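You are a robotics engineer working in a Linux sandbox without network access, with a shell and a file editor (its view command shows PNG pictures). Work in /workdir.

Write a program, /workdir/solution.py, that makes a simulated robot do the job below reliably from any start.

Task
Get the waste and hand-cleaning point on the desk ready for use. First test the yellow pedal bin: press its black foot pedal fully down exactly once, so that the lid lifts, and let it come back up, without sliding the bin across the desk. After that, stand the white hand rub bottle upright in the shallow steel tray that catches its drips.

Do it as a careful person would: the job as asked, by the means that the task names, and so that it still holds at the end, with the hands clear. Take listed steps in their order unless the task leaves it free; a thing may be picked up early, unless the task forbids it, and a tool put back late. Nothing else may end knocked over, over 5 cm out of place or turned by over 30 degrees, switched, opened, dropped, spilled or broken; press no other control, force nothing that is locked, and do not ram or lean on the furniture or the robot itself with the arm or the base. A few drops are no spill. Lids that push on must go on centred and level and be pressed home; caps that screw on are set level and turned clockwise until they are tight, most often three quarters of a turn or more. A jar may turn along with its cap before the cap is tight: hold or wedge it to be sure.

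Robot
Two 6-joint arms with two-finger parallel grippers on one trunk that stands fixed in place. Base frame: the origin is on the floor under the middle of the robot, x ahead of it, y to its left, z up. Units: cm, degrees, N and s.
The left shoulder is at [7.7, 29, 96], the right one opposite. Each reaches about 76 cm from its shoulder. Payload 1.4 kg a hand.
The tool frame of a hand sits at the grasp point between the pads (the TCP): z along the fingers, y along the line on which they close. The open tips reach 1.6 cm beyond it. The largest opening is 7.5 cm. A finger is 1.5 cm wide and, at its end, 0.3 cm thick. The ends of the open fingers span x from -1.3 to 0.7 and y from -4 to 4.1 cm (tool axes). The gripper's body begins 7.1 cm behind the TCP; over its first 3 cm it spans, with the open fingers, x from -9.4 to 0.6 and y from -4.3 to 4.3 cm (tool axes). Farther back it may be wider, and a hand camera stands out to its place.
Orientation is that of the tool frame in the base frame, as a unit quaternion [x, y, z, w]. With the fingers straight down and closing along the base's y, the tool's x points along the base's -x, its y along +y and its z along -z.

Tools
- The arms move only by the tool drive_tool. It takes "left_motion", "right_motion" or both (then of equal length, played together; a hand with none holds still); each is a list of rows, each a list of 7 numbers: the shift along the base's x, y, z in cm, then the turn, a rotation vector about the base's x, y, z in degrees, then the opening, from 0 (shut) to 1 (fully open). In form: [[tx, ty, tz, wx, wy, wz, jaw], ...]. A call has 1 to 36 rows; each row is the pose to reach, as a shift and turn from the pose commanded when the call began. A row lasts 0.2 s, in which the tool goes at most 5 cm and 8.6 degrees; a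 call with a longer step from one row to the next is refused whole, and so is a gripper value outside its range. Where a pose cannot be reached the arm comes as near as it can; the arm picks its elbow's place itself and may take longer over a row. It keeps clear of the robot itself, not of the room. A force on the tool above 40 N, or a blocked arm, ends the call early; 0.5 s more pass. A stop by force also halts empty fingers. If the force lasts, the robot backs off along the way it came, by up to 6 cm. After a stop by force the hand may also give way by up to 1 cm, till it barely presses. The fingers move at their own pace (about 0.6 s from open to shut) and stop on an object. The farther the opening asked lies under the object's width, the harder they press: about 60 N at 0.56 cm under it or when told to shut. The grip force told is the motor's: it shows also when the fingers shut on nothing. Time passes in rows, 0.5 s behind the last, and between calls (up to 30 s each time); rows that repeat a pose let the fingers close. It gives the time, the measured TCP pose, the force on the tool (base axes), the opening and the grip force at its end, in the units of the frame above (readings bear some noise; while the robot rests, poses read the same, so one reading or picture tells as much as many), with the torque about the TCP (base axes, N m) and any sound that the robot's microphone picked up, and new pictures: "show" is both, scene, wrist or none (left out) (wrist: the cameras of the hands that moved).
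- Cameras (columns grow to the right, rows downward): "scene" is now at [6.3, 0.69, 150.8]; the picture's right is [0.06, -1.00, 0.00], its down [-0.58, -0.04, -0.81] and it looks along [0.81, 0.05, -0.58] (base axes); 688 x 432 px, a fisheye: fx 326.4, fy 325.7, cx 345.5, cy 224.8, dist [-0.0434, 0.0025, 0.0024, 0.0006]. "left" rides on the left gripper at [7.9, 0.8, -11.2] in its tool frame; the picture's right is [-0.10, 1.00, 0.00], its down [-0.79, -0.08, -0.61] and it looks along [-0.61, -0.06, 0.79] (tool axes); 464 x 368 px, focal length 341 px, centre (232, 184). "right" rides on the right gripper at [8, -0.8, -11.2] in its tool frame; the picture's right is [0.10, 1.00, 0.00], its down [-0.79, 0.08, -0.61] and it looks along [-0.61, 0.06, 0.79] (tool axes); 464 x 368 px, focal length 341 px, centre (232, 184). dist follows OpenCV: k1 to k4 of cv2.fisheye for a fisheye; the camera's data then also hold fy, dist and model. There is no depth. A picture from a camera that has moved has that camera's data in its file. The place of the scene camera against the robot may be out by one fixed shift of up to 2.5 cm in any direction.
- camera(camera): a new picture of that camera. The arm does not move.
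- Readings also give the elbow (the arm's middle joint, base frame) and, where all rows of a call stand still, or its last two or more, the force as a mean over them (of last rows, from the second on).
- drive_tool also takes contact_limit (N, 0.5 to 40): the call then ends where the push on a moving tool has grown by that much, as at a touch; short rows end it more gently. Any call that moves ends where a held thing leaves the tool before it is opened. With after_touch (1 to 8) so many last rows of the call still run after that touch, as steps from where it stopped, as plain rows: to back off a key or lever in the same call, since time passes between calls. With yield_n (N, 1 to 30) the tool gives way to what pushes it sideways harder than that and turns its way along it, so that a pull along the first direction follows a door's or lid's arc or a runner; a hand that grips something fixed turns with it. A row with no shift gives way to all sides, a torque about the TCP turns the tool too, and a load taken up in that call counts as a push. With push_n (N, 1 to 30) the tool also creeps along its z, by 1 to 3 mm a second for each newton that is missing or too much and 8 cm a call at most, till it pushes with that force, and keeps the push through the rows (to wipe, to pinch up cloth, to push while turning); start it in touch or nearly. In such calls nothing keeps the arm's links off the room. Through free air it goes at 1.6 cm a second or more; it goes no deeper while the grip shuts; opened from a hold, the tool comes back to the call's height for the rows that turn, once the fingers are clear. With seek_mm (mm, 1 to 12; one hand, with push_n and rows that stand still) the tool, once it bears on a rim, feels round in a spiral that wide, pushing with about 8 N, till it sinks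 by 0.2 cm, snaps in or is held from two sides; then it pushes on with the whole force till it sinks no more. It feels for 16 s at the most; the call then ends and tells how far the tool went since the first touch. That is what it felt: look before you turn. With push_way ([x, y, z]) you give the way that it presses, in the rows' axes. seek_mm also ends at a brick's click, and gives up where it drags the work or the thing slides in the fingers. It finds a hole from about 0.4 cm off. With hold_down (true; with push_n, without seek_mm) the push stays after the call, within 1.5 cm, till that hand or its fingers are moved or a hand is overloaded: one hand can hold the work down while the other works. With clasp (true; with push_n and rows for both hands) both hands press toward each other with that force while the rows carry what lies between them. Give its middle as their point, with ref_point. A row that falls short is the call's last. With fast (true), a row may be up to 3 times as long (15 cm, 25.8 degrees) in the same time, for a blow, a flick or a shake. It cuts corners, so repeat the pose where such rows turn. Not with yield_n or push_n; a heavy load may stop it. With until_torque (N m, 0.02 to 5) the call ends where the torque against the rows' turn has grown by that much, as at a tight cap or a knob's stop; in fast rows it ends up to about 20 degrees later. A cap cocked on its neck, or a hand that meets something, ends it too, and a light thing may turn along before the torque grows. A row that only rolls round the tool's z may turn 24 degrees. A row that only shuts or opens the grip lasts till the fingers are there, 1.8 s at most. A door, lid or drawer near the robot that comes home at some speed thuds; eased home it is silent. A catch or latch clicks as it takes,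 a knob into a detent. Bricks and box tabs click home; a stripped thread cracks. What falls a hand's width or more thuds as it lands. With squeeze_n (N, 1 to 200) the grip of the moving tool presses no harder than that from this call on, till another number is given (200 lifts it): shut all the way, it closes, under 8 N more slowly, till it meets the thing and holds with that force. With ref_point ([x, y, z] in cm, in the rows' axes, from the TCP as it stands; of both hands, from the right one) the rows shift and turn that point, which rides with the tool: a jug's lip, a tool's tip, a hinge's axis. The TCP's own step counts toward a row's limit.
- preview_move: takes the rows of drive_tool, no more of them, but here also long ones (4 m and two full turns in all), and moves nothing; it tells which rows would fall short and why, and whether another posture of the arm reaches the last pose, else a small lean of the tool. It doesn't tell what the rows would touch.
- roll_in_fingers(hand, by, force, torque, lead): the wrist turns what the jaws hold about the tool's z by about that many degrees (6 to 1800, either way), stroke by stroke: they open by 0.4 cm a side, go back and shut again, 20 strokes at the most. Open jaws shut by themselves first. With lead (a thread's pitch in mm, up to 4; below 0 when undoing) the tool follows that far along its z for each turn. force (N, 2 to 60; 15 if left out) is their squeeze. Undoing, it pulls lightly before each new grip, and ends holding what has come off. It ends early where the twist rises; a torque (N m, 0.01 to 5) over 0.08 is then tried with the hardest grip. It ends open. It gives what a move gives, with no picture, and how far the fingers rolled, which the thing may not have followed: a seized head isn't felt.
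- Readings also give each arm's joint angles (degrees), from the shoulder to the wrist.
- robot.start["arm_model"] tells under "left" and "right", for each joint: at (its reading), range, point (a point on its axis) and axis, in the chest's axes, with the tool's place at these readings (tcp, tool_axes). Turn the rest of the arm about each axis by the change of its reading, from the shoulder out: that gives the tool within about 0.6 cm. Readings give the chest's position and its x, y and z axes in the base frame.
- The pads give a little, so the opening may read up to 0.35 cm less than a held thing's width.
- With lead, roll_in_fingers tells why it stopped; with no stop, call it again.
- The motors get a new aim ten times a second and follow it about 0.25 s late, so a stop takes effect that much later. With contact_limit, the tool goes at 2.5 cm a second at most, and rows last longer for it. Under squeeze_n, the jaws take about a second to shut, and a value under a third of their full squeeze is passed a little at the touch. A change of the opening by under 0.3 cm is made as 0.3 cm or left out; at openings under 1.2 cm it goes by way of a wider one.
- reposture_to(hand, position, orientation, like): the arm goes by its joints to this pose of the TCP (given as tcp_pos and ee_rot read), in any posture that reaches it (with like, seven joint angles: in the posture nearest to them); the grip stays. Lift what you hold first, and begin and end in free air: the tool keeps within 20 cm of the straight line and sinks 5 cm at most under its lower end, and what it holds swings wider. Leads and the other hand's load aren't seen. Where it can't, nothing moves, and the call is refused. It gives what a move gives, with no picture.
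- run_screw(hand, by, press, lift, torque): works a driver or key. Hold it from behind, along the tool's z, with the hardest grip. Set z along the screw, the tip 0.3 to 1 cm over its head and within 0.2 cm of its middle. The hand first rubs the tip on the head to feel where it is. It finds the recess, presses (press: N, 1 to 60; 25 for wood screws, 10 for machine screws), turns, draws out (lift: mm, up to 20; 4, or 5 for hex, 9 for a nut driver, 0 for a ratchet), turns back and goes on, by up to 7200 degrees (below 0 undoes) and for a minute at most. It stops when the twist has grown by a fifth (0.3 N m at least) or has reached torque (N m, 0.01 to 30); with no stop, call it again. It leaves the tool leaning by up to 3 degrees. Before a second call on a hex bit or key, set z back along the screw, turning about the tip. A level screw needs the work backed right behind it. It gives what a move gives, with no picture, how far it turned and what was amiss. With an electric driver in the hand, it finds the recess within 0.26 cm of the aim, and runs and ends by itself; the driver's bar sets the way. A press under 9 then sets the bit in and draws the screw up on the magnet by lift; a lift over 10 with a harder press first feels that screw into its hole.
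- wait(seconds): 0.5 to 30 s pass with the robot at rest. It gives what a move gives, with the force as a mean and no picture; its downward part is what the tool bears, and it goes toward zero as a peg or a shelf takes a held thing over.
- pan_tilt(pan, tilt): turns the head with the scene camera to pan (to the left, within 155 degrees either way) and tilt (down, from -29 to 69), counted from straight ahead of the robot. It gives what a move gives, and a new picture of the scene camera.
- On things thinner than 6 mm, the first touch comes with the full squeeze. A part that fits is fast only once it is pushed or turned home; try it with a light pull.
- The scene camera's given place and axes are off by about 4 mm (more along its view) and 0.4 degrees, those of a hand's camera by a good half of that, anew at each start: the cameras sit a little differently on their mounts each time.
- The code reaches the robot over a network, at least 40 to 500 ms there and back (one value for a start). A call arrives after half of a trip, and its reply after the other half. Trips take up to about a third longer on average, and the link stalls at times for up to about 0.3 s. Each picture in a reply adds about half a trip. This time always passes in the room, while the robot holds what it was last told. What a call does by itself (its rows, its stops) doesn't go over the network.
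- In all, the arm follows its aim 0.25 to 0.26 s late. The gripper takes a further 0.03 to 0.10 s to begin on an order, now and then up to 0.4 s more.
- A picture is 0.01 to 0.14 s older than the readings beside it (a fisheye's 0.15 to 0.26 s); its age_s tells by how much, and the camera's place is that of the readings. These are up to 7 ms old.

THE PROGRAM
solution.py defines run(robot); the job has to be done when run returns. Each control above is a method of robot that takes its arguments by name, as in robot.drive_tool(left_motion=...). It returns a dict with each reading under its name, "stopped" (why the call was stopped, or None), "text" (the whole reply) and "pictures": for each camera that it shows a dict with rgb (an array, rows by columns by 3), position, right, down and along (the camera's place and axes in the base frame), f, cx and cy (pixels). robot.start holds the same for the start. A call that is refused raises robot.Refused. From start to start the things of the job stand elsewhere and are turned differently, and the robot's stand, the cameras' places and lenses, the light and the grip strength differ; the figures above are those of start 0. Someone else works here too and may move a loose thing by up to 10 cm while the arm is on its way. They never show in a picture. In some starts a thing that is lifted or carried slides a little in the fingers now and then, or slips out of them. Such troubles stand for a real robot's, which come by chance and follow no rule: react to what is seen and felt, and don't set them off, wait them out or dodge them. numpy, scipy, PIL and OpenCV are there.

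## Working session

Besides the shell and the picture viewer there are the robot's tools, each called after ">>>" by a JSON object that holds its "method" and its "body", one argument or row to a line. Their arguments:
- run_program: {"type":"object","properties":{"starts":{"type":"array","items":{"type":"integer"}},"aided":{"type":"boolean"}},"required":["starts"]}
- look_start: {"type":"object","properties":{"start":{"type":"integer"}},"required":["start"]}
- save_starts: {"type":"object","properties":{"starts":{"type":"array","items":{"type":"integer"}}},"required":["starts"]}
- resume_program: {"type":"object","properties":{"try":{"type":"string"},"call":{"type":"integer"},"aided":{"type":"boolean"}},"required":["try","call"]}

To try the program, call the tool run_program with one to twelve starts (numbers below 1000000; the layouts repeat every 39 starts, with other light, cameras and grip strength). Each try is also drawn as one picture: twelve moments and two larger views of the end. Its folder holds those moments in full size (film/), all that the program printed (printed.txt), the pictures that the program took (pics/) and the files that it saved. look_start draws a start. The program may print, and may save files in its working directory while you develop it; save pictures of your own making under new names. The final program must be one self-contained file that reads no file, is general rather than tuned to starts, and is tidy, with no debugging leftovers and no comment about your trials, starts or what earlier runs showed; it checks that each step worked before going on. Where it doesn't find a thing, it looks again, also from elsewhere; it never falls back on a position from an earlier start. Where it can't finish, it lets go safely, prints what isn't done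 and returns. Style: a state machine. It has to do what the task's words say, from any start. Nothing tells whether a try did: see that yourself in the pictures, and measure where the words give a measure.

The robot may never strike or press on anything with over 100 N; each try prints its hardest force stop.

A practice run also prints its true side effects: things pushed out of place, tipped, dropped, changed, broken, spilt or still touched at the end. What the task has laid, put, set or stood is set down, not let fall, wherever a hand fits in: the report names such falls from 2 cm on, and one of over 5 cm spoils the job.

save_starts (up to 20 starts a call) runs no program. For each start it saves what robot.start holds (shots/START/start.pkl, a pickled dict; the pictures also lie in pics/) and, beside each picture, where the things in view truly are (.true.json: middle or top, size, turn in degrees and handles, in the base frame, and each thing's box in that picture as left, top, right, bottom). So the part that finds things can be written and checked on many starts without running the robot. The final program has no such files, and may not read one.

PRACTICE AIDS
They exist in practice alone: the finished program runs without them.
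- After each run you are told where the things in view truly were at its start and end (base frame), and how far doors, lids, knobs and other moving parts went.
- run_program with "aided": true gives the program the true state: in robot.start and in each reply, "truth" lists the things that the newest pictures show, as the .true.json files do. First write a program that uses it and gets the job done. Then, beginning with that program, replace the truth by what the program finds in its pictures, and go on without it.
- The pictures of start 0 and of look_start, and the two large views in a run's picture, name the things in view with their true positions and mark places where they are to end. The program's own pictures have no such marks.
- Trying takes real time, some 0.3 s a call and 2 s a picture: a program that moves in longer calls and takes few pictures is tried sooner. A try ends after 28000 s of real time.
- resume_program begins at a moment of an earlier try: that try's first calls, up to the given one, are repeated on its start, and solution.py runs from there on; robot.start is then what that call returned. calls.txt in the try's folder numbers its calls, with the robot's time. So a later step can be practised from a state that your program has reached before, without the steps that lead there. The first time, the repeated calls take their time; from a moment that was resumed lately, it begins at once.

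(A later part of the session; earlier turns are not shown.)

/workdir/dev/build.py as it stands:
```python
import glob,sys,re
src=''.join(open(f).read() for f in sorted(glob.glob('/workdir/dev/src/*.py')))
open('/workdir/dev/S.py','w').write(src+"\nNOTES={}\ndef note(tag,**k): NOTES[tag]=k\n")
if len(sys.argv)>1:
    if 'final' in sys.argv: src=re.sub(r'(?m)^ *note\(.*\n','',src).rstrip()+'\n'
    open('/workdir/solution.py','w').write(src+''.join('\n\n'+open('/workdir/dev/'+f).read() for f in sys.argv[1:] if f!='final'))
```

```bash
cd /workdir; python3 dev/build.py final; cat dev/src/00_head.py dev/src/20_view.py
```

```text
"""Test the pedal bin once, then stand the hand rub bottle in its drip tray.

Lengths are in cm, angles in degrees and forces in N, all in the robot's base frame.
"""
from enum import Enum, auto
from functools import cached_property, partial
from itertools import cycle, product, takewhile
from typing import NamedTuple

import cv2
import numpy as np
from scipy import ndimage
from scipy.spatial import ConvexHull
from scipy.spatial.transform import Rotation

UP = np.array([0.0, 0.0, 1.0])


def unit(vectors):
    return vectors / (np.linalg.norm(vectors, axis=-1, keepdims=True) + 1e-12)


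def turned(axes, *angles):
    """Rotation matrices for turns about the named axes, one after the other."""
    angles = np.stack(np.broadcast_arrays(*angles), axis=-1)
    matrices = Rotation.from_euler(axes, angles.reshape(-1, len(axes)), degrees=True).as_matrix()
    return matrices.reshape(*angles.shape[:-1], 3, 3)


def heading(angle):
    return np.array([np.cos(np.radians(angle)), np.sin(np.radians(angle)), 0.0])


def bearing(vector):
    return np.degrees(np.arctan2(vector[1], vector[0]))


def twisted(vectors):
    """Rotation matrices for rotation vectors."""
    return Rotation.from_rotvec(np.radians(vectors)).as_matrix()


class Pose(NamedTuple):
    rotation: np.ndarray
    origin: np.ndarray

    def of(self, points):
        """Where points given in this frame lie in the base frame."""
        return points @ self.rotation.T + self.origin

    def __matmul__(self, other):
        return Pose(self.rotation @ other.rotation, self.of(other.origin))

    def inverse(self):
        return Pose(self.rotation.T, -self.origin @ self.rotation)


def lathe(*profile):
    """Points of a solid of revolution about z, given as (radius, height) pairs."""
    angle = np.radians(np.arange(0, 360, 5))
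    return np.concatenate([np.stack([r * np.cos(angle), r * np.sin(angle), np.full_like(angle, h)], axis=1)
                           for r, h in profile])


def slab(length, width, corner, *profile):
    """Points of a plate with rounded corners, given as (inset, height) pairs."""
    angle = np.radians(np.arange(5, 360, 10))
    way = np.stack([np.cos(angle), np.sin(angle)], axis=1)
    core = np.sign(way) * [length / 2 - corner, width / 2 - corner]
    return np.concatenate([np.column_stack([core + (corner - inset) * way, np.full_like(angle, h)])
                           for inset, h in profile])


# ---------------------------------------------------------------- pictures

class View:
    """A picture together with the camera that took it."""

    def __init__(self, picture, shift=(0.0, 0.0, 0.0)):
        self.rgb = np.asarray(picture["rgb"], np.float32)
        self.eye = np.asarray(picture["position"], float) + shift
        self.axes = np.array([picture["right"], picture["down"], picture["along"]], float)
        self.focal = np.array([picture["f"], picture.get("fy", picture["f"])], float)
        self.centre = np.array([picture["cx"], picture["cy"]], float) - 0.5
        self.dist = picture["dist"] if picture.get("model") == "fisheye" else None
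        self.size = np.array(self.rgb.shape[1::-1])
        self.hidden = np.zeros(self.rgb.shape[:2], np.uint8)

    def project(self, points):
        local = (np.asarray(points, float) - self.eye) @ self.axes.T
        if self.dist is None:
            scale = 1.0 / np.maximum(local[..., 2], 1e-3)
        else:
            radius = np.hypot(local[..., 0], local[..., 1]) + 1e-9
            angle = np.arctan2(radius, local[..., 2])
            scale = angle * np.polyval([*self.dist[::-1], 1.0], angle ** 2) / radius
        return local[..., :2] * scale[..., None] * self.focal + self.centre

    def rays(self, pixels):
        flat = (np.asarray(pixels, float) - self.centre) / self.focal
        bent = np.linalg.norm(flat, axis=-1, keepdims=True) + 1e-9
        angle = np.arctan(bent)
        if self.dist is not None:
            for _ in range(8):
                angle = bent / np.polyval([*self.dist[::-1], 1.0], angle ** 2)
        return np.concatenate([flat / bent * np.sin(angle), np.cos(angle)], axis=-1) @ self.axes

    def on_level(self, pixels, height):
        """The points at this height that these pixels show."""
        rays = self.rays(pixels)
        return self.eye + rays * (height - self.eye[2]) / np.minimum(rays[..., 2:], -0.05)

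    def redraw(self, other, height):
        """The tone of another view, redrawn so that what lies at this height shows where it does in this one."""
        pixels = np.stack(np.meshgrid(*map(np.arange, self.size)), axis=-1)
        return sample(other.tone, other.project(self.on_level(pixels, height)))

    def shows(self, pixels, margin=3):
        """Which pixels lie in the picture and are not covered by anything known."""
        inside = np.all((pixels >= margin) & (pixels <= self.size - 1 - margin), axis=-1)
        return inside & (nearest(self.hidden, pixels) == 0)

    def share_shown(self, points):
        return self.shows(self.project(points)).mean()

    def before(self, solid, points):
        """Which points lie on lines of sight that pass through this convex solid, or just by it."""
        flatten = flattener(self.eye, solid.mean(axis=0))
        sides = ConvexHull(flatten(solid)).equations
        return (flatten(points) @ sides[:, :2].T + sides[:, 2]).max(axis=1) < 0.006

    def cover(self, solids, margin):
        """Mark what lies behind these convex solids as not to be seen."""
        for solid in solids:
            ahead = solid[(solid - self.eye) @ self.axes[2] > 0.1]
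            if len(ahead):
                hull = cv2.convexHull(np.rint(self.project(ahead)).astype(np.int32))
                cv2.fillConvexPoly(self.hidden, hull, 1)
                cv2.polylines(self.hidden, [hull], True, 1, 2 * margin + 1)

    def cover_balls(self, centres, radii):
        """Mark what lies behind these balls as not to be seen."""
        sizes = radii * self.focal[0] / np.linalg.norm(centres - self.eye, axis=1)
        for pixel, size in zip(np.rint(self.project(centres)).astype(int).tolist(), sizes):
            cv2.circle(self.hidden, pixel, int(size), 1, -1)

    @cached_property
    def smooth(self):
        return cv2.GaussianBlur(self.rgb, (0, 0), 0.8)

    @cached_property
    def tone(self):
        """Logarithmic colour, in which an edge is as strong in shade as in light."""
        return np.log(self.smooth + 25.0)

    @cached_property
    def is_pale(self):
        low, high = self.smooth.min(axis=2), self.smooth.max(axis=2)
        return (low > 0.68 * high) & (low > 0.4 * np.percentile(low, 80))

    @cached_property
    def is_yellow(self):
        red, green, blue = np.moveaxis(self.smooth, -1, 0)
        return (green - blue > 0.45 * green + 12) & (green > 0.74 * red) & (green < 1.2 * red)

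    @cached_property
    def is_wood(self):
        red, green, blue = np.moveaxis(self.smooth, -1, 0)
        return (red > 1.3 * blue) & (red > 1.1 * green) & (green < 2 * blue + 10) & (red > 35)

    @cached_property
    def yellow(self):
        """How yellow each pixel is: 0 for grey, about 1 for the bin."""
        red, green, blue = np.moveaxis(self.smooth, -1, 0)
        amount = np.minimum(red, green) - blue - 3 * np.maximum(red - 1.35 * green, 0)
        return np.maximum(amount, 0) / (np.median(amount[self.is_yellow]) if self.is_yellow.any() else 255)

    @cached_property
    def dark(self):
        """How dark each pixel is beside the bin's yellow, from 0 to 1."""
        level = np.median(self.smooth[self.is_yellow, 0]) if self.is_yellow.any() else 160
        return np.clip((0.8 - self.smooth.max(axis=2) / level) / 0.3, 0, 1)


def grid(left, right, top, bottom, step):
    return np.mgrid[left:right:step, top:bottom:step].reshape(2, -1).T


def grain(image, faint, blur):
    """Direction of the edges in an image as complex numbers of doubled angle, at most 1 long."""
    slope = np.atleast_3d(cv2.Sobel(image, cv2.CV_32F, 1, 0) + 1j * cv2.Sobel(image, cv2.CV_32F, 0, 1)) / 8
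    field = (slope ** 2).mean(axis=2) / ((np.abs(slope) ** 2).mean(axis=2) + faint ** 2)
    return ndimage.gaussian_filter(field, blur).astype(np.complex64)


def alignment(grains, normals):
    """1 where an outline with these normals runs along the edges, -1 where it crosses them."""
    return (grains * (normals[:, 0] - 1j * normals[:, 1]) ** 2).real


def nearest(image, pixels):
    """Values of an image at the pixels nearest to an array of places."""
    index = np.clip(np.rint(pixels), 0, np.array(image.shape[1::-1]) - 1).astype(int)
    return image[index[..., 1], index[..., 0]]


def sample(image, pixels):
    """Values of an image at an array of sub-pixel places."""
    x, y = pixels[..., 0], pixels[..., 1]
    if image.ndim == 2:
        return ndimage.map_coordinates(image, [y, x], order=1, mode="nearest")
    return np.stack([sample(image[..., k], pixels) for k in range(image.shape[2])], axis=-1)


def flattener(eye, target):
    """The projection of an ideal camera at eye that looks at target."""
    ahead = unit(target - eye)
    right = unit(np.cross(ahead, UP))
    axes = np.array([right, np.cross(ahead, right), ahead])

    def flatten(points):
        local = (points - eye) @ axes.T
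        return local[:, :2] / np.maximum(local[:, 2:], 0.5)
    return flatten


def outline(eye, solids, spacing=0.009):
    """Points on the joint silhouette of convex solids seen from eye, and its direction there."""
    flatten = flattener(eye, np.concatenate(solids).mean(axis=0))
    hulls = [ConvexHull(flatten(solid)) for solid in solids]
    points, ways = [], []
    for solid, hull in zip(solids, hulls):
        loop = np.append(hull.vertices, hull.vertices[0])
        rays = unit(solid[loop] - eye)
        along = np.append(0.0, np.cumsum(np.linalg.norm(np.diff(rays, axis=0), axis=1)))
        at = np.arange(spacing / 2, along[-1], spacing)
        point = np.stack([np.interp(at, along, solid[loop, k]) for k in range(3)], axis=1)
        way = unit(np.diff(solid[loop], axis=0)[np.searchsorted(along, at) - 1])
        keep = np.ones(len(at), bool)
        for other in hulls:
            if other is not hull:
                sides = flatten(point) @ other.equations[:, :2].T + other.equations[:, 2]
                keep &= sides.max(axis=1) > 1e-4
        points.append(point[keep])
        ways.append(way[keep])
    return np.concatenate(points), np.concatenate(ways)


def in_picture(view, points, ways):
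    """Pixels of outline points, and the outward normals there."""
    pixels = view.project(points)
    along = unit(view.project(points + 0.05 * ways) - pixels)
    return pixels, np.stack([along[..., 1], -along[..., 0]], axis=-1)


def edge_strength(slope, sign):
    return sign * slope.mean(axis=-1) if sign else np.sqrt((slope ** 2).mean(axis=-1))


def find_edges(image, pixels, normals, reach, sign):
    """Offset along each normal to the best edge within reach, and that edge's strength."""
    steps = np.arange(-reach - 1.5, reach + 1.6, 0.5)
    along = np.stack([-normals[:, 1], normals[:, 0]], axis=1)
    line = pixels[:, None] + steps[None, :, None] * normals[:, None]
    profile = sum(sample(image, line + side * along[:, None]) for side in (-1.2, 0.0, 1.2)) / 3
    slope = np.atleast_3d(profile[:, 4:] - profile[:, :-4]) / 2
    strength = np.maximum(edge_strength(slope, sign), 0.0)
    steps = steps[2:-2]
    before, here, after = strength[:, :-2], strength[:, 1:-1], strength[:, 2:]
    merit = np.sqrt(here) * np.exp(-0.5 * (steps[1:-1] / reach) ** 2) * ((here >= before) & (here > after))
    rows, best = np.arange(len(pixels)), merit.argmax(axis=1)
    before, here, after = before[rows, best], here[rows, best], after[rows, best]
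    fraction = np.clip(0.5 * (after - before) / np.maximum(2 * here - before - after, 1e-9), -0.5, 0.5)
    return steps[1:-1][best] + 0.5 * fraction, here * (merit[rows, best] > 0)


class Part(NamedTuple):
    """Convex solids whose joint outline shows as an edge in a picture."""
    solids: list
    image: np.ndarray   # the form of the picture in which the edge shows best
    sign: int           # +1: the image rises outwards, -1: it falls, 0: either
    faint: float        # the weakest slope that counts as an edge
    behind: tuple = ()  # the parts that may hide this one


class Fit:
    """Lays the outlines of a model on the edges of a picture.

    place(values) gives the model's pose. guess and spread are what is known
    of the values beforehand. shares tells for each part how much of its outline fits.
    """

    def __init__(self, view, parts, place, guess, spread):
        self.view, self.parts, self.place = view, parts, place
        self.guess, self.spread = np.array(guess, float), np.array(spread, float)
        self.values = self.guess.copy()
        self.shares = np.zeros(len(parts))

    @property
    def pose(self):
        return self.place(self.values)

    def trace(self, k):
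        """Part k's outline, where other parts leave it free: own points, pixels and normals."""
        view, pose = self.view, self.pose
        points, ways = outline(view.eye, [pose.of(solid) for solid in self.parts[k].solids])
        pixels, normals = in_picture(view, points, ways)
        free = (points - view.eye) @ view.axes[2] > 1.0
        for j in self.parts[k].behind:
            for solid in self.parts[j].solids:
                free &= ~view.before(pose.of(solid), points)
        return (points[free] - pose.origin) @ pose.rotation, pixels[free], normals[free]

    def slide(self, field, reach, step, depth):
        """The shift in the picture at which the outlines run best along the grain, and how well.

        Only those stretches count that are pale at a depth of so many pixels inside.
        """
        view = self.view
        _, pixels, normals = map(np.concatenate, zip(*map(self.trace, range(len(self.parts)))))
        seen = np.any([view.shows(pixels + shift) for shift in reach / 2 * grid(-1, 2, -1, 2, 1)], axis=0)
        least = 0.6 * max(seen.sum(), min(len(seen), 60))
        stride = 1 + seen.sum() // 120
        pixels, normals = pixels[seen][::stride], normals[seen][::stride]
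        shifts = grid(-reach, reach + 1, -reach, reach + 1, step)
        moved = pixels + shifts[:, None]
        free = view.shows(moved)
        match = alignment(nearest(field, moved), normals) * nearest(view.is_pale, moved - depth * normals)
        score = np.sum(match * free, axis=1) / np.maximum(free.sum(axis=1), least / stride + 1)
        return shifts[score.argmax()], score.max()

    def search(self, merit, rounds=7, draws=300):
        """Draw values ever closer round those that merit(array of values) likes best."""
        random = np.random.default_rng(0)
        root = np.diag(1.3 * self.spread)
        for _ in range(rounds):
            values = self.values + random.standard_normal((draws, len(self.values))) @ root.T
            score = merit(values) - 0.002 * np.sum(((values - self.guess) / self.spread) ** 2, axis=1)
            best = values[np.argsort(-score)[:draws // 10]]
            self.values = best.mean(axis=0)
            root = np.linalg.cholesky(1.3 * np.cov(best.T) + 0.1 * root @ root.T)
        return self

    def refine(self, reaches, start=None):
        """Pull the outlines onto the nearest edges, looking ever less far for them."""
        self.values = self.values if start is None else start
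        for reach in reaches:
            found = []
            for k, part in enumerate(self.parts):
                points, pixels, normals = self.trace(k)
                seen = self.view.shows(pixels)
                offset, strength = find_edges(part.image, pixels[seen], normals[seen], reach, part.sign)
                found.append((points[seen], pixels[seen] + offset[:, None] * normals[seen],
                              normals[seen], strength > part.faint))
            soft = max(0.5, reach / 4)
            for _ in range(4):
                miss = np.concatenate(self.misses(self.values, found))
                slopes = np.stack([(np.concatenate(self.misses(self.values + step, found)) - miss) / 1e-3
                                   for step in 1e-3 * np.diag(self.spread)], axis=1)
                weight = 0.25 / (soft ** 2 + miss ** 2)
                self.values = self.values - self.spread * np.linalg.solve(
                    (slopes.T * weight) @ slopes + np.eye(len(self.values)),
                    slopes.T @ (weight * miss) + (self.values - self.guess) / self.spread)
        self.shares = np.array([np.sum(np.abs(miss) < 1.2) / max(len(item[0]), 15)
                                for miss, item in zip(self.misses(self.values, found), found)])
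        return self

    def misses(self, values, found):
        pose = self.place(values)
        return [np.sum((self.view.project(pose.of(points)) - edges) * normals, axis=1)[good]
                for points, edges, normals, good in found]
```

```bash
cd /workdir; cat dev/src/30_things.py
```

```text
# ---------------------------------------------------------------- the things on the desk

DESK = 75.0

# Each thing's frame lies in the middle of its foot. The bin's pedal points along -x.
BIN_RADIUS, BIN_HEIGHT = 12.1, 37.4
BIN_FOOT = lathe((12.3, 0.0), (12.3, 2.45))
BIN_WALL = lathe((BIN_RADIUS, 2.45), (BIN_RADIUS, 33.5))
BIN_LID = lathe((12.55, 34.9), (12.55, 35.7), (10.8, BIN_HEIGHT))
LID_HINGE = np.array([12.5, 0.0, 34.9])
PEDAL = slab(4.87, 9.25, 1.1, (0.45, 3.2), (0.0, 3.65), (0.0, 3.9), (0.45, 4.35)) - [15.04, 0.0, 0.0]
PEDAL_SPOT = np.array([-15.0, 0.0, 4.4])
BIN = [BIN_FOOT, BIN_WALL, BIN_LID, PEDAL]

BOTTLE_RADIUS, BOTTLE_HEIGHT, CAP_RADIUS = 3.4, 19.0, 1.77
BOTTLE = [lathe((2.5, 0.0), (3.13, 0.27), (BOTTLE_RADIUS, 0.9), (BOTTLE_RADIUS, 13.06), (3.32, 13.52),
                (3.08, 14.03), (1.48, 16.54)),
          lathe((1.48, 16.45), (1.48, 16.97)),
          lathe((CAP_RADIUS, 16.97), (CAP_RADIUS, 18.87), (1.64, BOTTLE_HEIGHT))]
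CAP_TOP = lathe((1.72, BOTTLE_HEIGHT))
BOTTLE_ROOM = lathe(*[(BOTTLE_RADIUS + 1.2, height) for height in range(0, 15, 2)], (2.8, BOTTLE_HEIGHT + 1))
# Radius, height and relative tone of bands on the near side of the bottle, as it stands lit from above.
BOTTLE_SHADING = np.array([(-1.0, 19.0, 0.22), (0.9, 19.0, 0.22), (CAP_RADIUS, 17.5, -0.16), (2.5, 14.9, 0.06),
                           (BOTTLE_RADIUS, 11.0, -0.07), (BOTTLE_RADIUS, 7.5, -0.11), (BOTTLE_RADIUS, 4.0, -0.16)])
GRIP_HEIGHT, BOTTLE_WEIGHT = 17.7, 5.0

TRAY_HEIGHT, TRAY_FLOOR = 1.8, 0.3
TRAY_RIM = slab(19.8, 11.8, 1.6, (0.0, 1.45))
TRAY_BED = slab(18.55, 10.55, 1.0, (0.0, 0.65))


def bin_merit(view, place, pixels):
    """Rates poses of the bin by whether these pixels are yellow on its wall and dark on pedal and foot."""
    pixels = pixels[view.shows(pixels)]
    rays = view.rays(pixels)
    yellow, dark = np.clip(4 * (sample(view.yellow, pixels) - 0.45), -1, 1), 2 * sample(view.dark, pixels) - 1
    pedal_box = np.array([PEDAL.min(axis=0), PEDAL.max(axis=0)])[:, None]

    def rate(values):
        rotation, origin = place(values)
        eye, ways = (view.eye - origin) @ rotation, rays @ rotation
        square, dot = ways[:, 0] ** 2 + ways[:, 1] ** 2, ways[:, :2] @ eye[:2]
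        root = dot ** 2 - square * (eye[:2] @ eye[:2] - BIN_RADIUS ** 2)
        height = np.where((root > 0) & (dot < 0), eye[2] - ways[:, 2] * (dot + np.sqrt(np.abs(root))) / square, -1)
        crossings = (pedal_box - eye) / ways
        black = (crossings.min(axis=0).max(axis=1) < crossings.max(axis=0).min(axis=1)) | (np.abs(height - 1.3) < 1.3)
        return (dark[black].sum() + yellow[~black & (height > 0) & (height < 34)].sum()) / 500
    return lambda draws: np.array([rate(values) for values in draws])


def bin_parts(view, faint):
    return [Part([PEDAL], view.tone, 1, 0.025),
            Part([BIN_WALL, BIN_LID], view.yellow, -1, faint, behind=(0,)),
            Part([BIN_FOOT], view.tone, 1, 0.04, behind=(0, 1))]


def yellow_patch(view):
    """Pixels of the largest yellow patch, or None."""
    mask = cv2.morphologyEx(view.is_yellow.astype(np.uint8), cv2.MORPH_CLOSE, np.ones((9, 9), np.uint8))
    count, labels, stats, _ = cv2.connectedComponentsWithStats(mask)
    areas = stats[1:, cv2.CC_STAT_AREA]
    if count < 2 or areas.max() < 1000:
        return None
    return np.argwhere(labels == 1 + areas.argmax())[:, ::-1]


def find_bin(view):
    """The bin's pose as the head camera shows it, or None."""
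    patch = yellow_patch(view)
    if patch is None:
        return None
    middle = view.on_level(patch.mean(axis=0), DESK + BIN_HEIGHT / 2 + 3)

    def place(values):
        return Pose(turned("Z", values[3]), values[:3])
    fit = Fit(view, bin_parts(view, 0.04), place, [*middle[:2], DESK, bearing(middle - view.eye)], [4, 4, 2, 35])
    (left, top), (right, bottom) = patch.min(axis=0) - 15, patch.max(axis=0) + 30
    pixels = np.concatenate([grid(left, right, top, bottom, 4), grid(left, right, bottom - 70, bottom, 2)])
    fit.search(bin_merit(view, place, pixels), rounds=9).refine((5, 3, 2))
    note('bin', shares=fit.shares, fit=fit)
    return fit.pose if fit.shares[0] > 0.4 and fit.shares[1] > 0.5 else None


def lid_angle(view, bin_pose):
    """How far the lid stands open, or None where it is not to be seen."""
    def place(values):
        return Pose(bin_pose.rotation @ turned("Y", values[0]), bin_pose.of(LID_HINGE))
    fit = Fit(view, [Part([BIN_LID - LID_HINGE], view.yellow, -1, 0.04)], place, [0], [90])
    angles, scores = np.arange(-4.0, 96.0), []
    for angle in angles:
        fit.values = [angle]
        _, pixels, normals = fit.trace(0)
        step = sample(view.yellow, pixels - 1.5 * normals) - sample(view.yellow, pixels + 1.5 * normals)
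        scores.append(np.mean(step * view.shows(pixels)))
    note('lid', score=max(scores))
    return angles[np.argmax(scores)] if max(scores) > 0.1 else None


def standing(foot):
    return Pose(np.eye(3), np.array([*foot[:2], DESK]))


def has_fallen(bottle):
    return bottle.rotation[2, 2] < 0.5


def desk_spots(around, radius):
    """Places on the desk, 10 cm apart, that cover a circle."""
    steps = grid(-7, 8, -7, 8, 1) * 10.0
    return [np.array([*(around[:2] + step), DESK]) for step in steps if np.linalg.norm(step) < radius + 3]


def lay(view, parts, pose):
    """The fit of a thing that may lie a little shifted and turned on its level."""
    def place(values):
        return Pose(turned("Z", values[2]) @ pose.rotation, pose.origin + [values[0], values[1], 0])
    return Fit(view, parts, place, np.zeros(3), [1.0, 1.0, 6.0])


def edge_hits(view, parts, poses, grains, depth):
    """For each pose in sight, how well the outlines run along the grain within some 6 cm of it, and where."""
    field = grains(blur=1.2)
    for pose in poses:
        middle = pose.of(parts[0].solids[0].mean(axis=0))
        pixel, scale = view.project(middle), view.focal[0] / np.linalg.norm(middle - view.eye)
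        if np.all((pixel > 0) & (pixel < view.size)):
            shift, score = lay(view, parts, pose).slide(field, 2 * int(3 * scale), 2, depth)
            yield score, pose._replace(origin=pose.origin + view.on_level(pixel + shift, middle[2]) - middle)


def confirm(view, parts, hits, last, grains, depth, shortlist=12):
    """Lay the outlines of a pale thing on the best hits, and rate them anew.

    The pose in which it was last seen is favoured, and half hidden places elsewhere count for less.
    """
    field = grains(blur=0.7)
    hits = [(score, min(view.share_shown(pose.of(parts[0].solids[0])) / 0.7, 1.0), pose) for score, pose in hits]
    hits = sorted(hits, key=lambda hit: -hit[0] * hit[1])[:shortlist] + ([(0.0, 1.3, last)] if last else [])
    fits = [(weight, lay(view, parts, pose).refine((3, 2, 2))) for _, weight, pose in hits]
    return [(weight * fit.slide(field, 0, 1, depth)[1] * np.sqrt(fit.shares.mean()), fit.pose) for weight, fit in fits]


def likeliest(hits, least):
    note('scan', fits=hits)
    score, pose = max(hits, key=lambda hit: hit[0], default=(0.0, None))
    return pose if score > least else None


def shading_match(view, feet):
    """How well the picture matches the shading of a bottle that stands at each of these places, 1 at best."""
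    radii, heights, expected = BOTTLE_SHADING.T
    ways = turned("Z", bearing((view.eye - feet).T)[:, None] + [-55, 0, 55])[..., None, :, 0]
    pixels = view.project(feet[:, None, None] + radii[:, None] * ways + heights[:, None] * UP)
    tones = nearest(view.tone, pixels).mean(axis=-1)
    tones -= tones.mean(axis=(1, 2), keepdims=True)
    match = 2 * np.mean(tones * expected, axis=(1, 2)) / np.mean(tones ** 2 + expected ** 2, axis=(1, 2))
    return match * np.mean(nearest(view.is_pale, pixels) & view.shows(pixels), axis=(1, 2))


def find_bottle(view, layout, spots):
    """The pose of the bottle, standing near one of these spots, or None."""
    hits = []
    for spot in spots:
        feet = spot + np.pad(grid(-5, 5, -5, 5, 0.5), [(0, 0), (0, 1)])
        matches = shading_match(view, feet)
        hits.append((matches.max(), standing(feet[matches.argmax()])))
    parts = [Part(BOTTLE, view.tone, 0, 0.01), Part([CAP_TOP], view.tone, -1, 0.015)]
    last = layout.bottle if layout.bottle and not has_fallen(layout.bottle) else None
    hits = confirm(view, parts, hits, last, partial(grain, view.tone, 0.012), 3)
    return likeliest([(score * max(*shading_match(view, pose.origin[None]), 0), pose) for score, pose in hits], 0.2)


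def find_fallen_bottle(view, layout, first_view):
    """The pose of the bottle, lying near where it last was, or None. Edges that were there at first count for less."""
    def grains(blur):
        return grain(view.tone, 0.012, blur) - grain(view.redraw(first_view, DESK + 1.0), 0.012, blur) / 2
    parts = [Part(BOTTLE, view.tone, 0, 0.01)]
    poses = [Pose(axes, spot + BOTTLE_RADIUS * UP - BOTTLE_HEIGHT / 2 * axes[:, 2])
             for axes, spot in product(turned("ZY", range(0, 360, 6), 90), desk_spots(layout.bottle.origin, 30))]
    return likeliest(confirm(view, parts, edge_hits(view, parts, poses, grains, 3), None, grains, 3, 40), 0.31)


def find_tray(view, layout, spots):
    """The pose of the tray near one of these spots, or None."""
    view.cover(map(layout.bottle.of, BOTTLE), 3)
    parts = [Part([TRAY_RIM], view.tone, 1, 0.03), Part([TRAY_BED], view.tone, -1, 0.03)]
    poses = [Pose(*both) for both in product(turned("Z", np.arange(0, 180, 10)), spots)]
    grains = partial(grain, view.tone, 0.04)
    return likeliest(confirm(view, parts, edge_hits(view, parts, poses, grains, 6), layout.tray, grains, 6), 0.33)


def find_panelling(view):
    """Upright cylinders (middle of the top, radius) round the wooden panelling that rises from the desk."""
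    feet = np.stack(np.broadcast_arrays(*np.mgrid[0:96:3.0, -108:108:3.0], DESK), axis=-1)
    pixels = view.project(feet[..., None, :] + np.arange(0.5, 36, 0.5)[:, None] * UP)
    inside = ndimage.binary_opening(np.all(nearest(view.is_wood, pixels) & view.shows(pixels), axis=-1))
    border = feet[inside & ~ndimage.binary_erosion(inside, border_value=1)]
    return np.column_stack([border + 100 * UP, np.full(len(border), 3.0)])


def has_stayed(before, now, pose, solids):
    """Whether the edges round a thing are still best matched where it was. A hidden thing counts as unmoved."""
    points, ways = outline(now.eye, [pose.of(solid) for solid in solids])
    band = np.arange(-4, 5, 2)[:, None, None] * in_picture(now, points, ways)[1]
    shifts = np.pad(grid(-10, 11, -10, 11, 1), [(0, 0), (0, 1)])
    then, later = before.project(points) + band, now.project(points + shifts[:, None, None]) + band
    shown = before.shows(then) & now.shows(later)
    old, new = (unit((shown * nearest(grain(view.tone, 0.012, 1.2), pixels)).reshape(len(shifts), -1))
                for view, pixels in ((before, then), (now, later)))
    counts, still = shown.sum(axis=(1, 2)), len(shifts) // 2
    likeness = np.sum(old * new.conj(), axis=1).real * counts / (counts + 30)
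    note('stayed', n=counts[still], still=likeness[still], best=likeness.max(), at=shifts[likeness.argmax()], far=likeness[np.abs(shifts).max(1) > 2].max())
    return counts[still] < 80 or likeness[still] > max(likeness.max() - 0.05, 0.35)


def displaced(pose, values, pivot):
    """A pose shifted by the first three values, twisted about the pivot by the next three and spun by the last."""
    shifted = Pose(pose.rotation @ turned("Z", values[6]), pose.origin + values[:3] - pivot)
    return Pose(twisted(values[3:6]), pivot) @ shifted


def sight_pedal(view, tcp, bin_pose, expected, play):
    """The values by which the hand camera shows the bin displaced about the TCP, or None."""
    def place(values):
        return displaced(bin_pose, values, tcp)
    parts, spread = bin_parts(view, 0.01), play * np.array([1, 1, 1, 2.5, 2.5, 2.5, 3.5])
    pixels = grid(3, view.size[0], 3, view.size[1], 7)
    fit = Fit(view, parts, place, expected, spread).search(bin_merit(view, place, pixels))
    # Shadow and gloss distort the pedal's dark patch, so other distances and heights are tried out, in two rounds.
    ways = np.pad([unit(fit.pose.of(PEDAL_SPOT) - view.eye), UP], [(0, 0), (0, 4)])
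    fits = [Fit(view, parts, place, expected, spread).refine((10, 6, 3, 2))]
    for steps in (product((-1.4, 0.0, 1.0, 2.0, 3.0), (0.0, play)), product((-1.6, -0.8, 0.8, 1.6, 2.4), (0.0,))):
        fits += [Fit(view, parts, place, expected, spread).refine((10, 6, 3, 2), fit.values + step @ ways)
                 for step in steps]
        fit = max(fits, key=lambda fit: fit.shares @ [2, 1, 1])
    note('pedal', shares=fit.shares, values=fit.values, fit=fit)
    return fit.values if fit.shares[0] > 0.35 and fit.shares @ [2, 1, 1] > 2.0 else None


def sight_bottle(view, expected, play):
    """The bottle's pose as the hand camera shows it within play of the expected one, or None."""
    cap = expected.of(GRIP_HEIGHT * UP)
    ray = unit(cap - view.eye)

    def place(values):
        rotation = expected.rotation @ twisted([values[3], values[4], 0.0])
        return Pose(rotation, cap + values[:3] - GRIP_HEIGHT * rotation[:, 2])
    fit = Fit(view, [Part(BOTTLE, view.tone, 0, 0.006)], place, np.zeros(5), play * np.array([1, 1, 1, 1.3, 1.3]))
    field, hits = grain(view.tone, 0.01, 2.0), []
    for farther, lean in product(np.arange(-play, play + 0.1, play / 3), play * np.arange(-2, 3)):
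        fit.values = np.append(farther * ray, lean * unit((ray @ expected.rotation)[:2]))
        scale = view.focal[0] / ((cap + farther * ray - view.eye) @ view.axes[2])
        shift, score = fit.slide(field, 3 * int(0.4 * play * scale), 3, 5)
        hits.append((score, fit.values + np.append(shift @ view.axes[:2] / scale, [0, 0])))
    score, fit.values = max(hits, key=lambda hit: hit[0])
    fit.refine((8, 5, 3, 2))
    note('cap', score=score, shares=fit.shares, values=fit.values, fit=fit)
    return fit.pose if score > 0.35 and fit.shares[0] > 0.5 else None
```

```bash
cd /workdir; cat dev/src/60_job.py
```

```text
# ---------------------------------------------------------------- the job

HEAD_TURNS = ((15, 45), (35, 55), (-10, 38), (55, 45))               # pan from the bin's bearing, and tilt
PARKINGS = ({"left": 70, "right": -50}, {"left": 90, "right": -65})  # swing from the bin's bearing
SIDESTEPS = (0.0, 1.5, -1.5)                                         # places across the tray, tried in turn
MOST_SETBACKS, MOST_TRIPS, MOST_RAISINGS = 12, 6, 4
LID_SHUT, LID_LIFTED, LID_WIDE, LID_FULL = 5.0, 35.0, 60.0, 64.0
NO_PUSH, PUSH_STEP, MOST_PUSH = np.zeros(3), 2.0, 37.0
PUSH_LEAN, CENTRING = 0.17, 1.2  # level push on the pedal: per N of downward push, and per cm of drift


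class State(Enum):
    CLEAR_VIEW = auto()
    SURVEY = auto()
    AIM_AT_PEDAL = auto()
    PRESS_PEDAL = auto()
    RELEASE_PEDAL = auto()
    BREAK_OFF_PRESS = auto()
    REACH_FOR_BOTTLE = auto()
    LIFT_BOTTLE = auto()
    CARRY_BOTTLE = auto()
    SET_BOTTLE_DOWN = auto()
    PUT_BOTTLE_BACK = auto()
    RAISE_FALLEN_BOTTLE = auto()
    STAND_BOTTLE_AT_HOME = auto()
    LET_GO = auto()
    WITHDRAW = auto()
    END = auto()


# The state that follows a setback; WITHDRAW where none is named.
FALLBACK = {State.CLEAR_VIEW: State.CLEAR_VIEW,
            State.SURVEY: State.CLEAR_VIEW,
            State.PRESS_PEDAL: State.BREAK_OFF_PRESS,
            State.LIFT_BOTTLE: State.PUT_BOTTLE_BACK,
            State.CARRY_BOTTLE: State.PUT_BOTTLE_BACK,
            State.SET_BOTTLE_DOWN: State.PUT_BOTTLE_BACK,
            State.STAND_BOTTLE_AT_HOME: State.PUT_BOTTLE_BACK,
            State.PUT_BOTTLE_BACK: State.LET_GO}


def need(found, lack):
    if found is None:
        raise Setback(lack)
    return found


def in_tray(tray, foot):
    """Whether a bottle that stands here is inside the rim. It cannot stand half on the rim, hence the slack."""
    return np.all(np.abs(tray.inverse().of(foot))[:2] < TRAY_BED.max(axis=0)[:2] - BOTTLE_RADIUS + 1.0)


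def holds_cap(arm):
    return arm.jaw == 0 and abs(arm.opening - 2 * CAP_RADIUS) < 0.7


def sight_held(arm, expected, play):
    """The pose of the bottle in the fingers; the expected one where the hand's camera cannot make it out."""
    if not holds_cap(arm):
        raise Setback("the cap is not between the fingers")
    return sight_bottle(arm.look(), expected, play) or expected


class Hold:
    """The bottle in the fingers. It is steered against the pose in which it stood, so steady errors cancel."""

    def __init__(self, arm, foot, seen):
        self.arm, self.tool, self.source = arm, arm.pose, foot
        self.foot, self.turn, self.slide, self.trips = foot, 0.0, 0.0, 0
        self.in_hand = arm.pose.inverse() @ sight_held(arm, seen, 1.0)

    def check(self):
        """Make sure that the bottle is still held, and see how far it has slid down in the fingers."""
        gripped = self.arm.pose @ self.in_hand
        seen = sight_held(self.arm, gripped @ Pose(np.eye(3), -self.slide * UP), 2.0)
        self.slide = max(GRIP_HEIGHT - (gripped.inverse() @ seen).of(GRIP_HEIGHT * UP)[2], 0.0)
        note('slide', slide=self.slide)

    def bring(self, foot, turn=None, **options):
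        """Hold the bottle upright with its foot here, turned so far from how it stood."""
        turn = self.turn if turn is None else turn
        rotation = turned("Z", turn) @ self.tool.rotation
        grip = self.tool.of(GRIP_POINT) + foot - self.source + self.slide * UP
        self.arm.go(grip - rotation @ GRIP_POINT, rotation, **options)
        self.foot, self.turn = foot, turn

    def lift(self):
        self.bring(self.foot + 0.5 * UP, push=BOTTLE_WEIGHT * UP, pace=0.7)
        self.bring(standing(self.foot).of(CARRY_HEIGHT * UP), pace=1.0)
        self.arm.settle(0.4)

    def carry(self, place, turn, layout):
        """Take the bottle over a place in one sweep, with no halt over the tray's rim."""
        goal = standing(place).of(CARRY_HEIGHT * UP)
        for via in detour(self.foot, goal, layout):
            self.bring(via, pace=2.0)
        self.bring(goal, turn, pace=4.5)
        self.arm.settle(0.3)
        self.trips += 1

    def lower(self, level):
        """Set the foot down on this level and let it take the weight. Gives by how much it rests too high."""
        arm = self.arm
        for above in (2.0, 1.0):
            self.bring(np.array([*self.foot[:2], level + above]), pace=0.6)
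            arm.correct()
        self.bring(self.foot - UP, pace=0.6)
        height = arm.tool(arm.aim)[0][2]
        self.bring(self.foot - 0.3 * UP, push=NO_PUSH, pace=0.6)
        note('touchdown', high=arm.position[2] - height, off=arm.position - arm.tool(arm.aim)[0])
        return arm.position[2] - height

    def resume(self):
        """Go on from where the arm has stopped."""
        self.foot = self.source + self.arm.pose.of(GRIP_POINT) - self.tool.of(GRIP_POINT) - self.slide * UP
        self.turn = bearing(self.arm.rotation[:, 2]) - bearing(self.tool.rotation[:, 2])


class Job:
    """The state machine. Each state is the method of its name and returns the next state."""

    def __init__(self, robot):
        self.robot, self.layout = robot, Layout()
        self.arms = [Arm(robot, side) for side in ("left", "right")]
        self.parkings, self.parking = cycle(PARKINGS), PARKINGS[0]
        self.arm = self.hold = None  # the arm that is out at work, and its hold on the bottle
        self.arrived = False         # whether that arm has got to its work
        self.tried = []              # orientations in which a hand has been sent out in vain
        self.overview = None         # the head camera's picture of the things where they were last found
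        self.first_view = None       # the same from when they were first found
        self.ahead, self.head = robot.start["head pan, tilt"][0], None
        self.camera_shift = np.zeros(3)
        self.widest_lid, self.rim_touches, self.raisings = 0.0, 0, 0
        self.pedal_pressed = self.lid_shut = self.bottle_placed = False

    def run(self):
        state, setbacks = State.CLEAR_VIEW, 0
        while state is not State.END:
            note('state', state=state.name)
            try:
                state = getattr(self, state.name.lower())()
            except (Setback, self.robot.Refused) as setback:
                print(f"{state.name}: {setback}")
                state, setbacks = FALLBACK.get(state, State.WITHDRAW), setbacks + 1
            # An arm that is still out gets a few more chances to let go and withdraw.
            if setbacks > MOST_SETBACKS + (4 if self.arm else 0):
                state = State.END
        if self.widest_lid < LID_WIDE:
            print("Not done: the pedal was not seen to go fully down.")
        elif not self.lid_shut:
            print("Not done: the lid was not seen to come back down.")
        if not self.bottle_placed:
            print("Not done: the bottle was not seen standing in the tray.")

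    # ---- looking

    def look(self, turn=HEAD_TURNS[0]):
        """A picture of the head camera, with the arms masked out."""
        head = {"pan": float(np.clip(self.ahead + turn[0], -150, 150)), "tilt": turn[1]}
        reply = self.robot.camera(camera="scene") if head == self.head else self.robot.pan_tilt(**head)
        view = View(reply["pictures"]["scene"], self.camera_shift)
        self.head = head
        for arm in self.arms:
            centres, radii = arm.balls(arm.now, arm.opening)
            view.cover_balls(centres, radii + 1.5)
        return view

    def seek(self, find, *where):
        """What find makes of the first head position from which it sees its thing, or None."""
        found = (find(self.look(turn), *where) for turn in HEAD_TURNS)
        return next((thing for thing in found if thing is not None), None)

    def gauge_lid(self):
        return self.seek(lid_angle, self.layout.bin) or 0.0

    def watch(self):
        """Make sure that the bin and the bottle are still where they were surveyed."""
        view = self.look()
        for name, pose, solids in (("bin", self.layout.bin, BIN), ("bottle", self.layout.bottle, BOTTLE)):
            if not has_stayed(self.overview, view, pose, solids):
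                raise Setback(f"the {name} has moved")

    def is_over_tray(self):
        """Whether the held bottle is over its spot in the tray, which is sought anew if it has moved."""
        layout, view = self.layout, self.look()
        layout.bottle = Pose(np.eye(3), self.hold.foot)
        view.cover(map(layout.bottle.of, BOTTLE), 3)
        if not has_stayed(self.overview, view, layout.tray, [TRAY_RIM]):
            layout.tray = need(find_tray(view, layout, desk_spots(layout.tray.origin, 12)), "the tray has moved")
            self.overview = view
        return np.all(np.abs((self.spot_in_tray() - self.hold.foot) @ layout.tray.rotation)[:2] < [2.5, 0.8])

    def spot_in_tray(self):
        return self.layout.tray.of(np.array([0.0, SIDESTEPS[self.rim_touches % len(SIDESTEPS)], 0.0]))

    def send_out(self, plans, target, tool_point):
        """Bring the arm with the best plan out, until this point of its tool stands off the target."""
        (merit, rotation, *_), arm = max(zip(plans, self.arms), key=lambda pair: pair[0][0])
        if merit == -np.inf:
            raise Setback("neither hand has a free way there")
        self.arm, self.arrived = arm, False
        self.tried.append(rotation)
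        goal = arm.solve(target - rotation @ (tool_point + [0, 0, STAND_OFF]), rotation)
        arm.move(route(arm, goal, self.layout.posts()))
        self.arrived = True
        self.watch()
        return arm, rotation

    def take_cap(self, plans, opening, tool_point):
        """Shut a hand's fingers on the cap, guided by its camera. Gives the bottle's pose as that camera saw it."""
        surveyed = seen = self.layout.bottle
        cap = seen.of(GRIP_HEIGHT * UP)
        arm, rotation = self.send_out(plans, cap, tool_point)
        arm.grip(opening / FULL_OPENING)
        for before, play in ((4.5, 4.0), (0.0, 2.0), *[(0.0, 1.0)] * 3):
            seen = need(sight_bottle(arm.look(), seen, play), "the hand does not see the bottle")
            last, cap, axes = cap, seen.of(GRIP_HEIGHT * UP), seen.rotation @ surveyed.rotation.T @ rotation
            arm.go(cap - axes @ (tool_point + [0, 0, before]), axes, pace=1.5)
            arm.settle()
            if play == 1.0 and np.linalg.norm(cap - last) < 0.6:
                break
        self.watch()
        arm.grip(0.0)
        if not holds_cap(arm):
            raise Setback("the fingers have missed the cap")
        return seen

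    def carry_to(self, spot):
        """Carry the bottle over a spot, turned as suits the arm there."""
        fingers = self.hold.tool.rotation[:, 2]
        (merit,), (axes,) = plan_hold(self.arm, spot + GRIP_HEIGHT * UP, [-np.degrees(np.arcsin(fingers[2]))],
                                      self.layout.fixtures(), self.overview.eye)
        if merit == -np.inf or self.hold.trips >= MOST_TRIPS:
            raise Setback("the bottle does not get there with this grasp")
        self.hold.carry(spot, bearing(axes[:, 2]) - bearing(fingers), self.layout)
        self.hold.check()

    # ---- states

    def clear_view(self):
        """Turn to the bin and park the arms out of sight, each time at another place."""
        for pan in (0, 60, -60):
            view = self.look((pan, 35))
            patch = yellow_patch(view)
            if patch is not None:
                self.ahead = bearing(view.rays(patch.mean(axis=0)))
                break
        self.parking = next(self.parkings)
        for arm in self.arms:
            arm.move([arm.parked(arm.aim[0]), arm.parked(self.ahead + self.parking[arm.side])])
        return State.SURVEY

    def survey(self):
        """Find the things, see what has been done and choose what is next."""
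        layout = self.layout
        found = need(self.seek(find_bin), "the bin is not to be seen")
        rise = (DESK - found.origin[2]) * UP
        self.camera_shift = self.camera_shift + rise
        layout.bin = found._replace(origin=found.origin + rise)
        if self.pedal_pressed:
            self.lid_shut = need(self.seek(lid_angle, layout.bin), "the lid is not to be seen") < LID_SHUT
            if not self.lid_shut:
                raise Setback("the lid has not come down")
        self.overview = self.look()
        layout.panelling = find_panelling(self.overview)
        spots = desk_spots(layout.bin.of(PEDAL_SPOT), 60)
        found = self.seek(find_bottle, layout, spots)
        if found is None and self.first_view:
            found = self.seek(find_fallen_bottle, layout, self.first_view)
        layout.bottle = need(found, "the bottle is not to be seen")
        note('bottle', bottle=found)
        if has_fallen(found):
            return State.RAISE_FALLEN_BOTTLE if self.raisings < MOST_RAISINGS else State.END
        layout.home, self.first_view = layout.home or found, self.first_view or self.overview
        layout.tray = self.seek(find_tray, layout, spots)
        note('survey', bin=layout.bin, bottle=layout.bottle, tray=layout.tray)
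        if not self.pedal_pressed:
            return State.AIM_AT_PEDAL
        need(layout.tray, "the tray is not to be seen")
        self.bottle_placed = in_tray(layout.tray, layout.bottle.origin)
        return State.END if self.bottle_placed else State.REACH_FOR_BOTTLE

    def aim_at_pedal(self):
        """Bring the shut fingertips just over the pedal, guided by the hand's camera."""
        layout = self.layout
        spot = layout.bin.of(PEDAL_SPOT)
        arm, rotation = self.send_out([plan_press(arm, layout, self.tried) for arm in self.arms], spot, FINGERTIP)
        seen = np.zeros(7)
        arm.grip(0.0)
        for before, play in ((UP - 3 * rotation[:, 2], 1.4), (1.2 * UP, 0.4), (1.2 * UP, 0.25)):
            view = arm.look()
            view.cover([displaced(layout.bottle, seen, arm.position).of(BOTTLE_ROOM)], 0)
            seen = need(sight_pedal(view, arm.position, layout.bin, seen, play), "the hand does not see the pedal")
            spot = layout.bin.of(turned("Z", seen[6]) @ PEDAL_SPOT) + seen[:3]
            arm.go(spot + before - rotation @ FINGERTIP, twisted(seen[3:6]) @ rotation, pace=1.5)
            arm.settle()
        return State.PRESS_PEDAL

    def bear_down(self, force, position, rotation):
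        """Push down from the height that the fingertips have now.

        The soft wrist draws the tips back as the pedal gives, so the push leans forward and against their drift.
        """
        arm = self.arm
        aim = np.array([*position[:2], arm.position[2]])
        push = force * (PUSH_LEAN * heading(bearing(rotation[:, 2])) - UP) + CENTRING * (aim - arm.position)
        arm.go(aim, rotation, push=push, pace=0.7)

    def press_pedal(self):
        """Push ever harder, with the lid as the gauge, until it stands wide open and rises no more."""
        arm = self.arm
        arm.heard = ""
        arm.shift(-1.7 * UP, pace=0.4)
        position, rotation = arm.tool(arm.aim)
        force = lifting_force = 5.0
        while force <= MOST_PUSH:
            height = arm.position[2]
            try:
                self.bear_down(force, position, rotation)
            except Setback:
                # The jolt at the end of the stroke can stop the arm. While the lid is up, it is still the same press.
                if self.gauge_lid() < LID_LIFTED:
                    raise
            *drift, depth = position - arm.position
            lid = self.gauge_lid() if depth > 1.5 or "click" in arm.heard else 0.0
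            rise, self.widest_lid = lid - self.widest_lid, max(lid, self.widest_lid)
            note('press', force=force, depth=depth, lid=lid)
            if rise > 2:
                lifting_force = force
            elif lid > LID_FULL or (lid > LID_WIDE and force > lifting_force):
                self.pedal_pressed, self.tried = True, []
                return State.RELEASE_PEDAL
            if np.linalg.norm(drift) > 3.0 or (depth > PEDAL_STROKE + 0.4 and lid < LID_SHUT):
                raise Setback("the fingertips are off the pedal")
            if height - arm.position[2] < 0.4:
                force += PUSH_STEP
        raise Setback("the pedal does not go fully down")

    def release_pedal(self):
        arm = self.arm
        down = arm.tool(arm.aim)
        for force in np.linspace(-arm.push[2], 0, 4)[1:]:
            self.bear_down(force, *down)
        arm.shift((PEDAL_STROKE + 1) * UP, push=NO_PUSH, pace=0.15)
        return State.WITHDRAW

    def break_off_press(self):
        """Stop pushing. A press that has clicked or lifted the lid counts and is never repeated."""
        self.pedal_pressed = self.widest_lid > LID_LIFTED or "click" in self.arm.heard
        self.arm.relax()
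        return State.WITHDRAW

    def reach_for_bottle(self):
        plans = [plan_grasp(arm, self.layout, self.tried, self.overview.eye) for arm in self.arms]
        seen = self.take_cap(plans, FULL_OPENING, GRIP_POINT)
        self.hold, self.tried = Hold(self.arm, self.layout.bottle.origin, seen), []
        return State.LIFT_BOTTLE

    def lift_bottle(self):
        self.hold.lift()
        self.hold.check()
        return State.CARRY_BOTTLE

    def carry_bottle(self):
        self.carry_to(self.spot_in_tray())
        return State.SET_BOTTLE_DOWN if self.is_over_tray() else State.CARRY_BOTTLE

    def set_bottle_down(self):
        too_high = self.hold.lower(DESK + TRAY_FLOOR)
        if not self.is_over_tray():
            return State.LIFT_BOTTLE
        # The more often the foot seems to rest on the rim, the likelier it is that the height is read wrong.
        if too_high > 1.0 + 0.15 * self.rim_touches:
            self.rim_touches += 1
            return State.LIFT_BOTTLE
        return State.LET_GO

    def put_bottle_back(self):
        hold = self.hold
        hold.resume()
        if holds_cap(self.arm):
            hold.lift()
            hold.carry(hold.source, 0.0, self.layout)
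            hold.lower(DESK)
        return State.LET_GO

    def raise_fallen_bottle(self):
        """Take the bottle by its cap and swing it upright about its foot."""
        self.raisings += 1
        plans = [plan_raising(arm, self.layout, self.tried) for arm in self.arms]
        seen = self.take_cap(plans, LOW_OPENING, LOW_GRIP_POINT)
        arm, (lying, *way) = self.arm, plans[self.arms.index(self.arm)][2]
        as_read = Pose(np.eye(3), seen.of(GRIP_HEIGHT * UP) - lying.of(GRIP_HEIGHT * UP))
        arm.move(push=BOTTLE_WEIGHT / 2 * UP, pace=0.7)
        # The second pass makes up for what the bottle has turned in the fingers.
        for poses in (way, way[-1:]):
            grasp = seen.inverse() @ arm.pose
            rotations, positions = map(np.array, zip(*[as_read @ pose @ grasp for pose in poses]))
            arm.follow(positions, rotations, push=BOTTLE_WEIGHT * UP, pace=1.2)
            arm.settle(0.4)
            seen = sight_held(arm, arm.pose @ grasp.inverse(), 3.0)
        self.hold, self.tried = Hold(arm, way[-1].origin, seen), []
        return State.STAND_BOTTLE_AT_HOME

    def stand_bottle_at_home(self):
        """This grasp is not exact enough for the tray, so the bottle first goes back to where it stood."""
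        self.carry_to(self.layout.home.origin)
        self.hold.lower(DESK)
        return State.LET_GO

    def let_go(self):
        arm, hold = self.arm, self.hold
        hold.resume()
        self.layout.bottle, self.hold = standing(hold.foot), None
        if holds_cap(arm):
            arm.relax()
            arm.grip(1.0)
        return State.WITHDRAW

    def withdraw(self):
        arm = self.arm
        if arm:
            if arm.opening > 1.0:
                arm.grip(1.0)
            if self.arrived:
                arm.back_off(STAND_OFF, push=NO_PUSH, pace=2.0)
            way_back = route(arm, arm.aim, self.layout.posts())[::-1]
            arm.move([*way_back, arm.parked(self.ahead + self.parking[arm.side])])
            self.arm = None
        return State.SURVEY


def run(robot):
    Job(robot).run()
```

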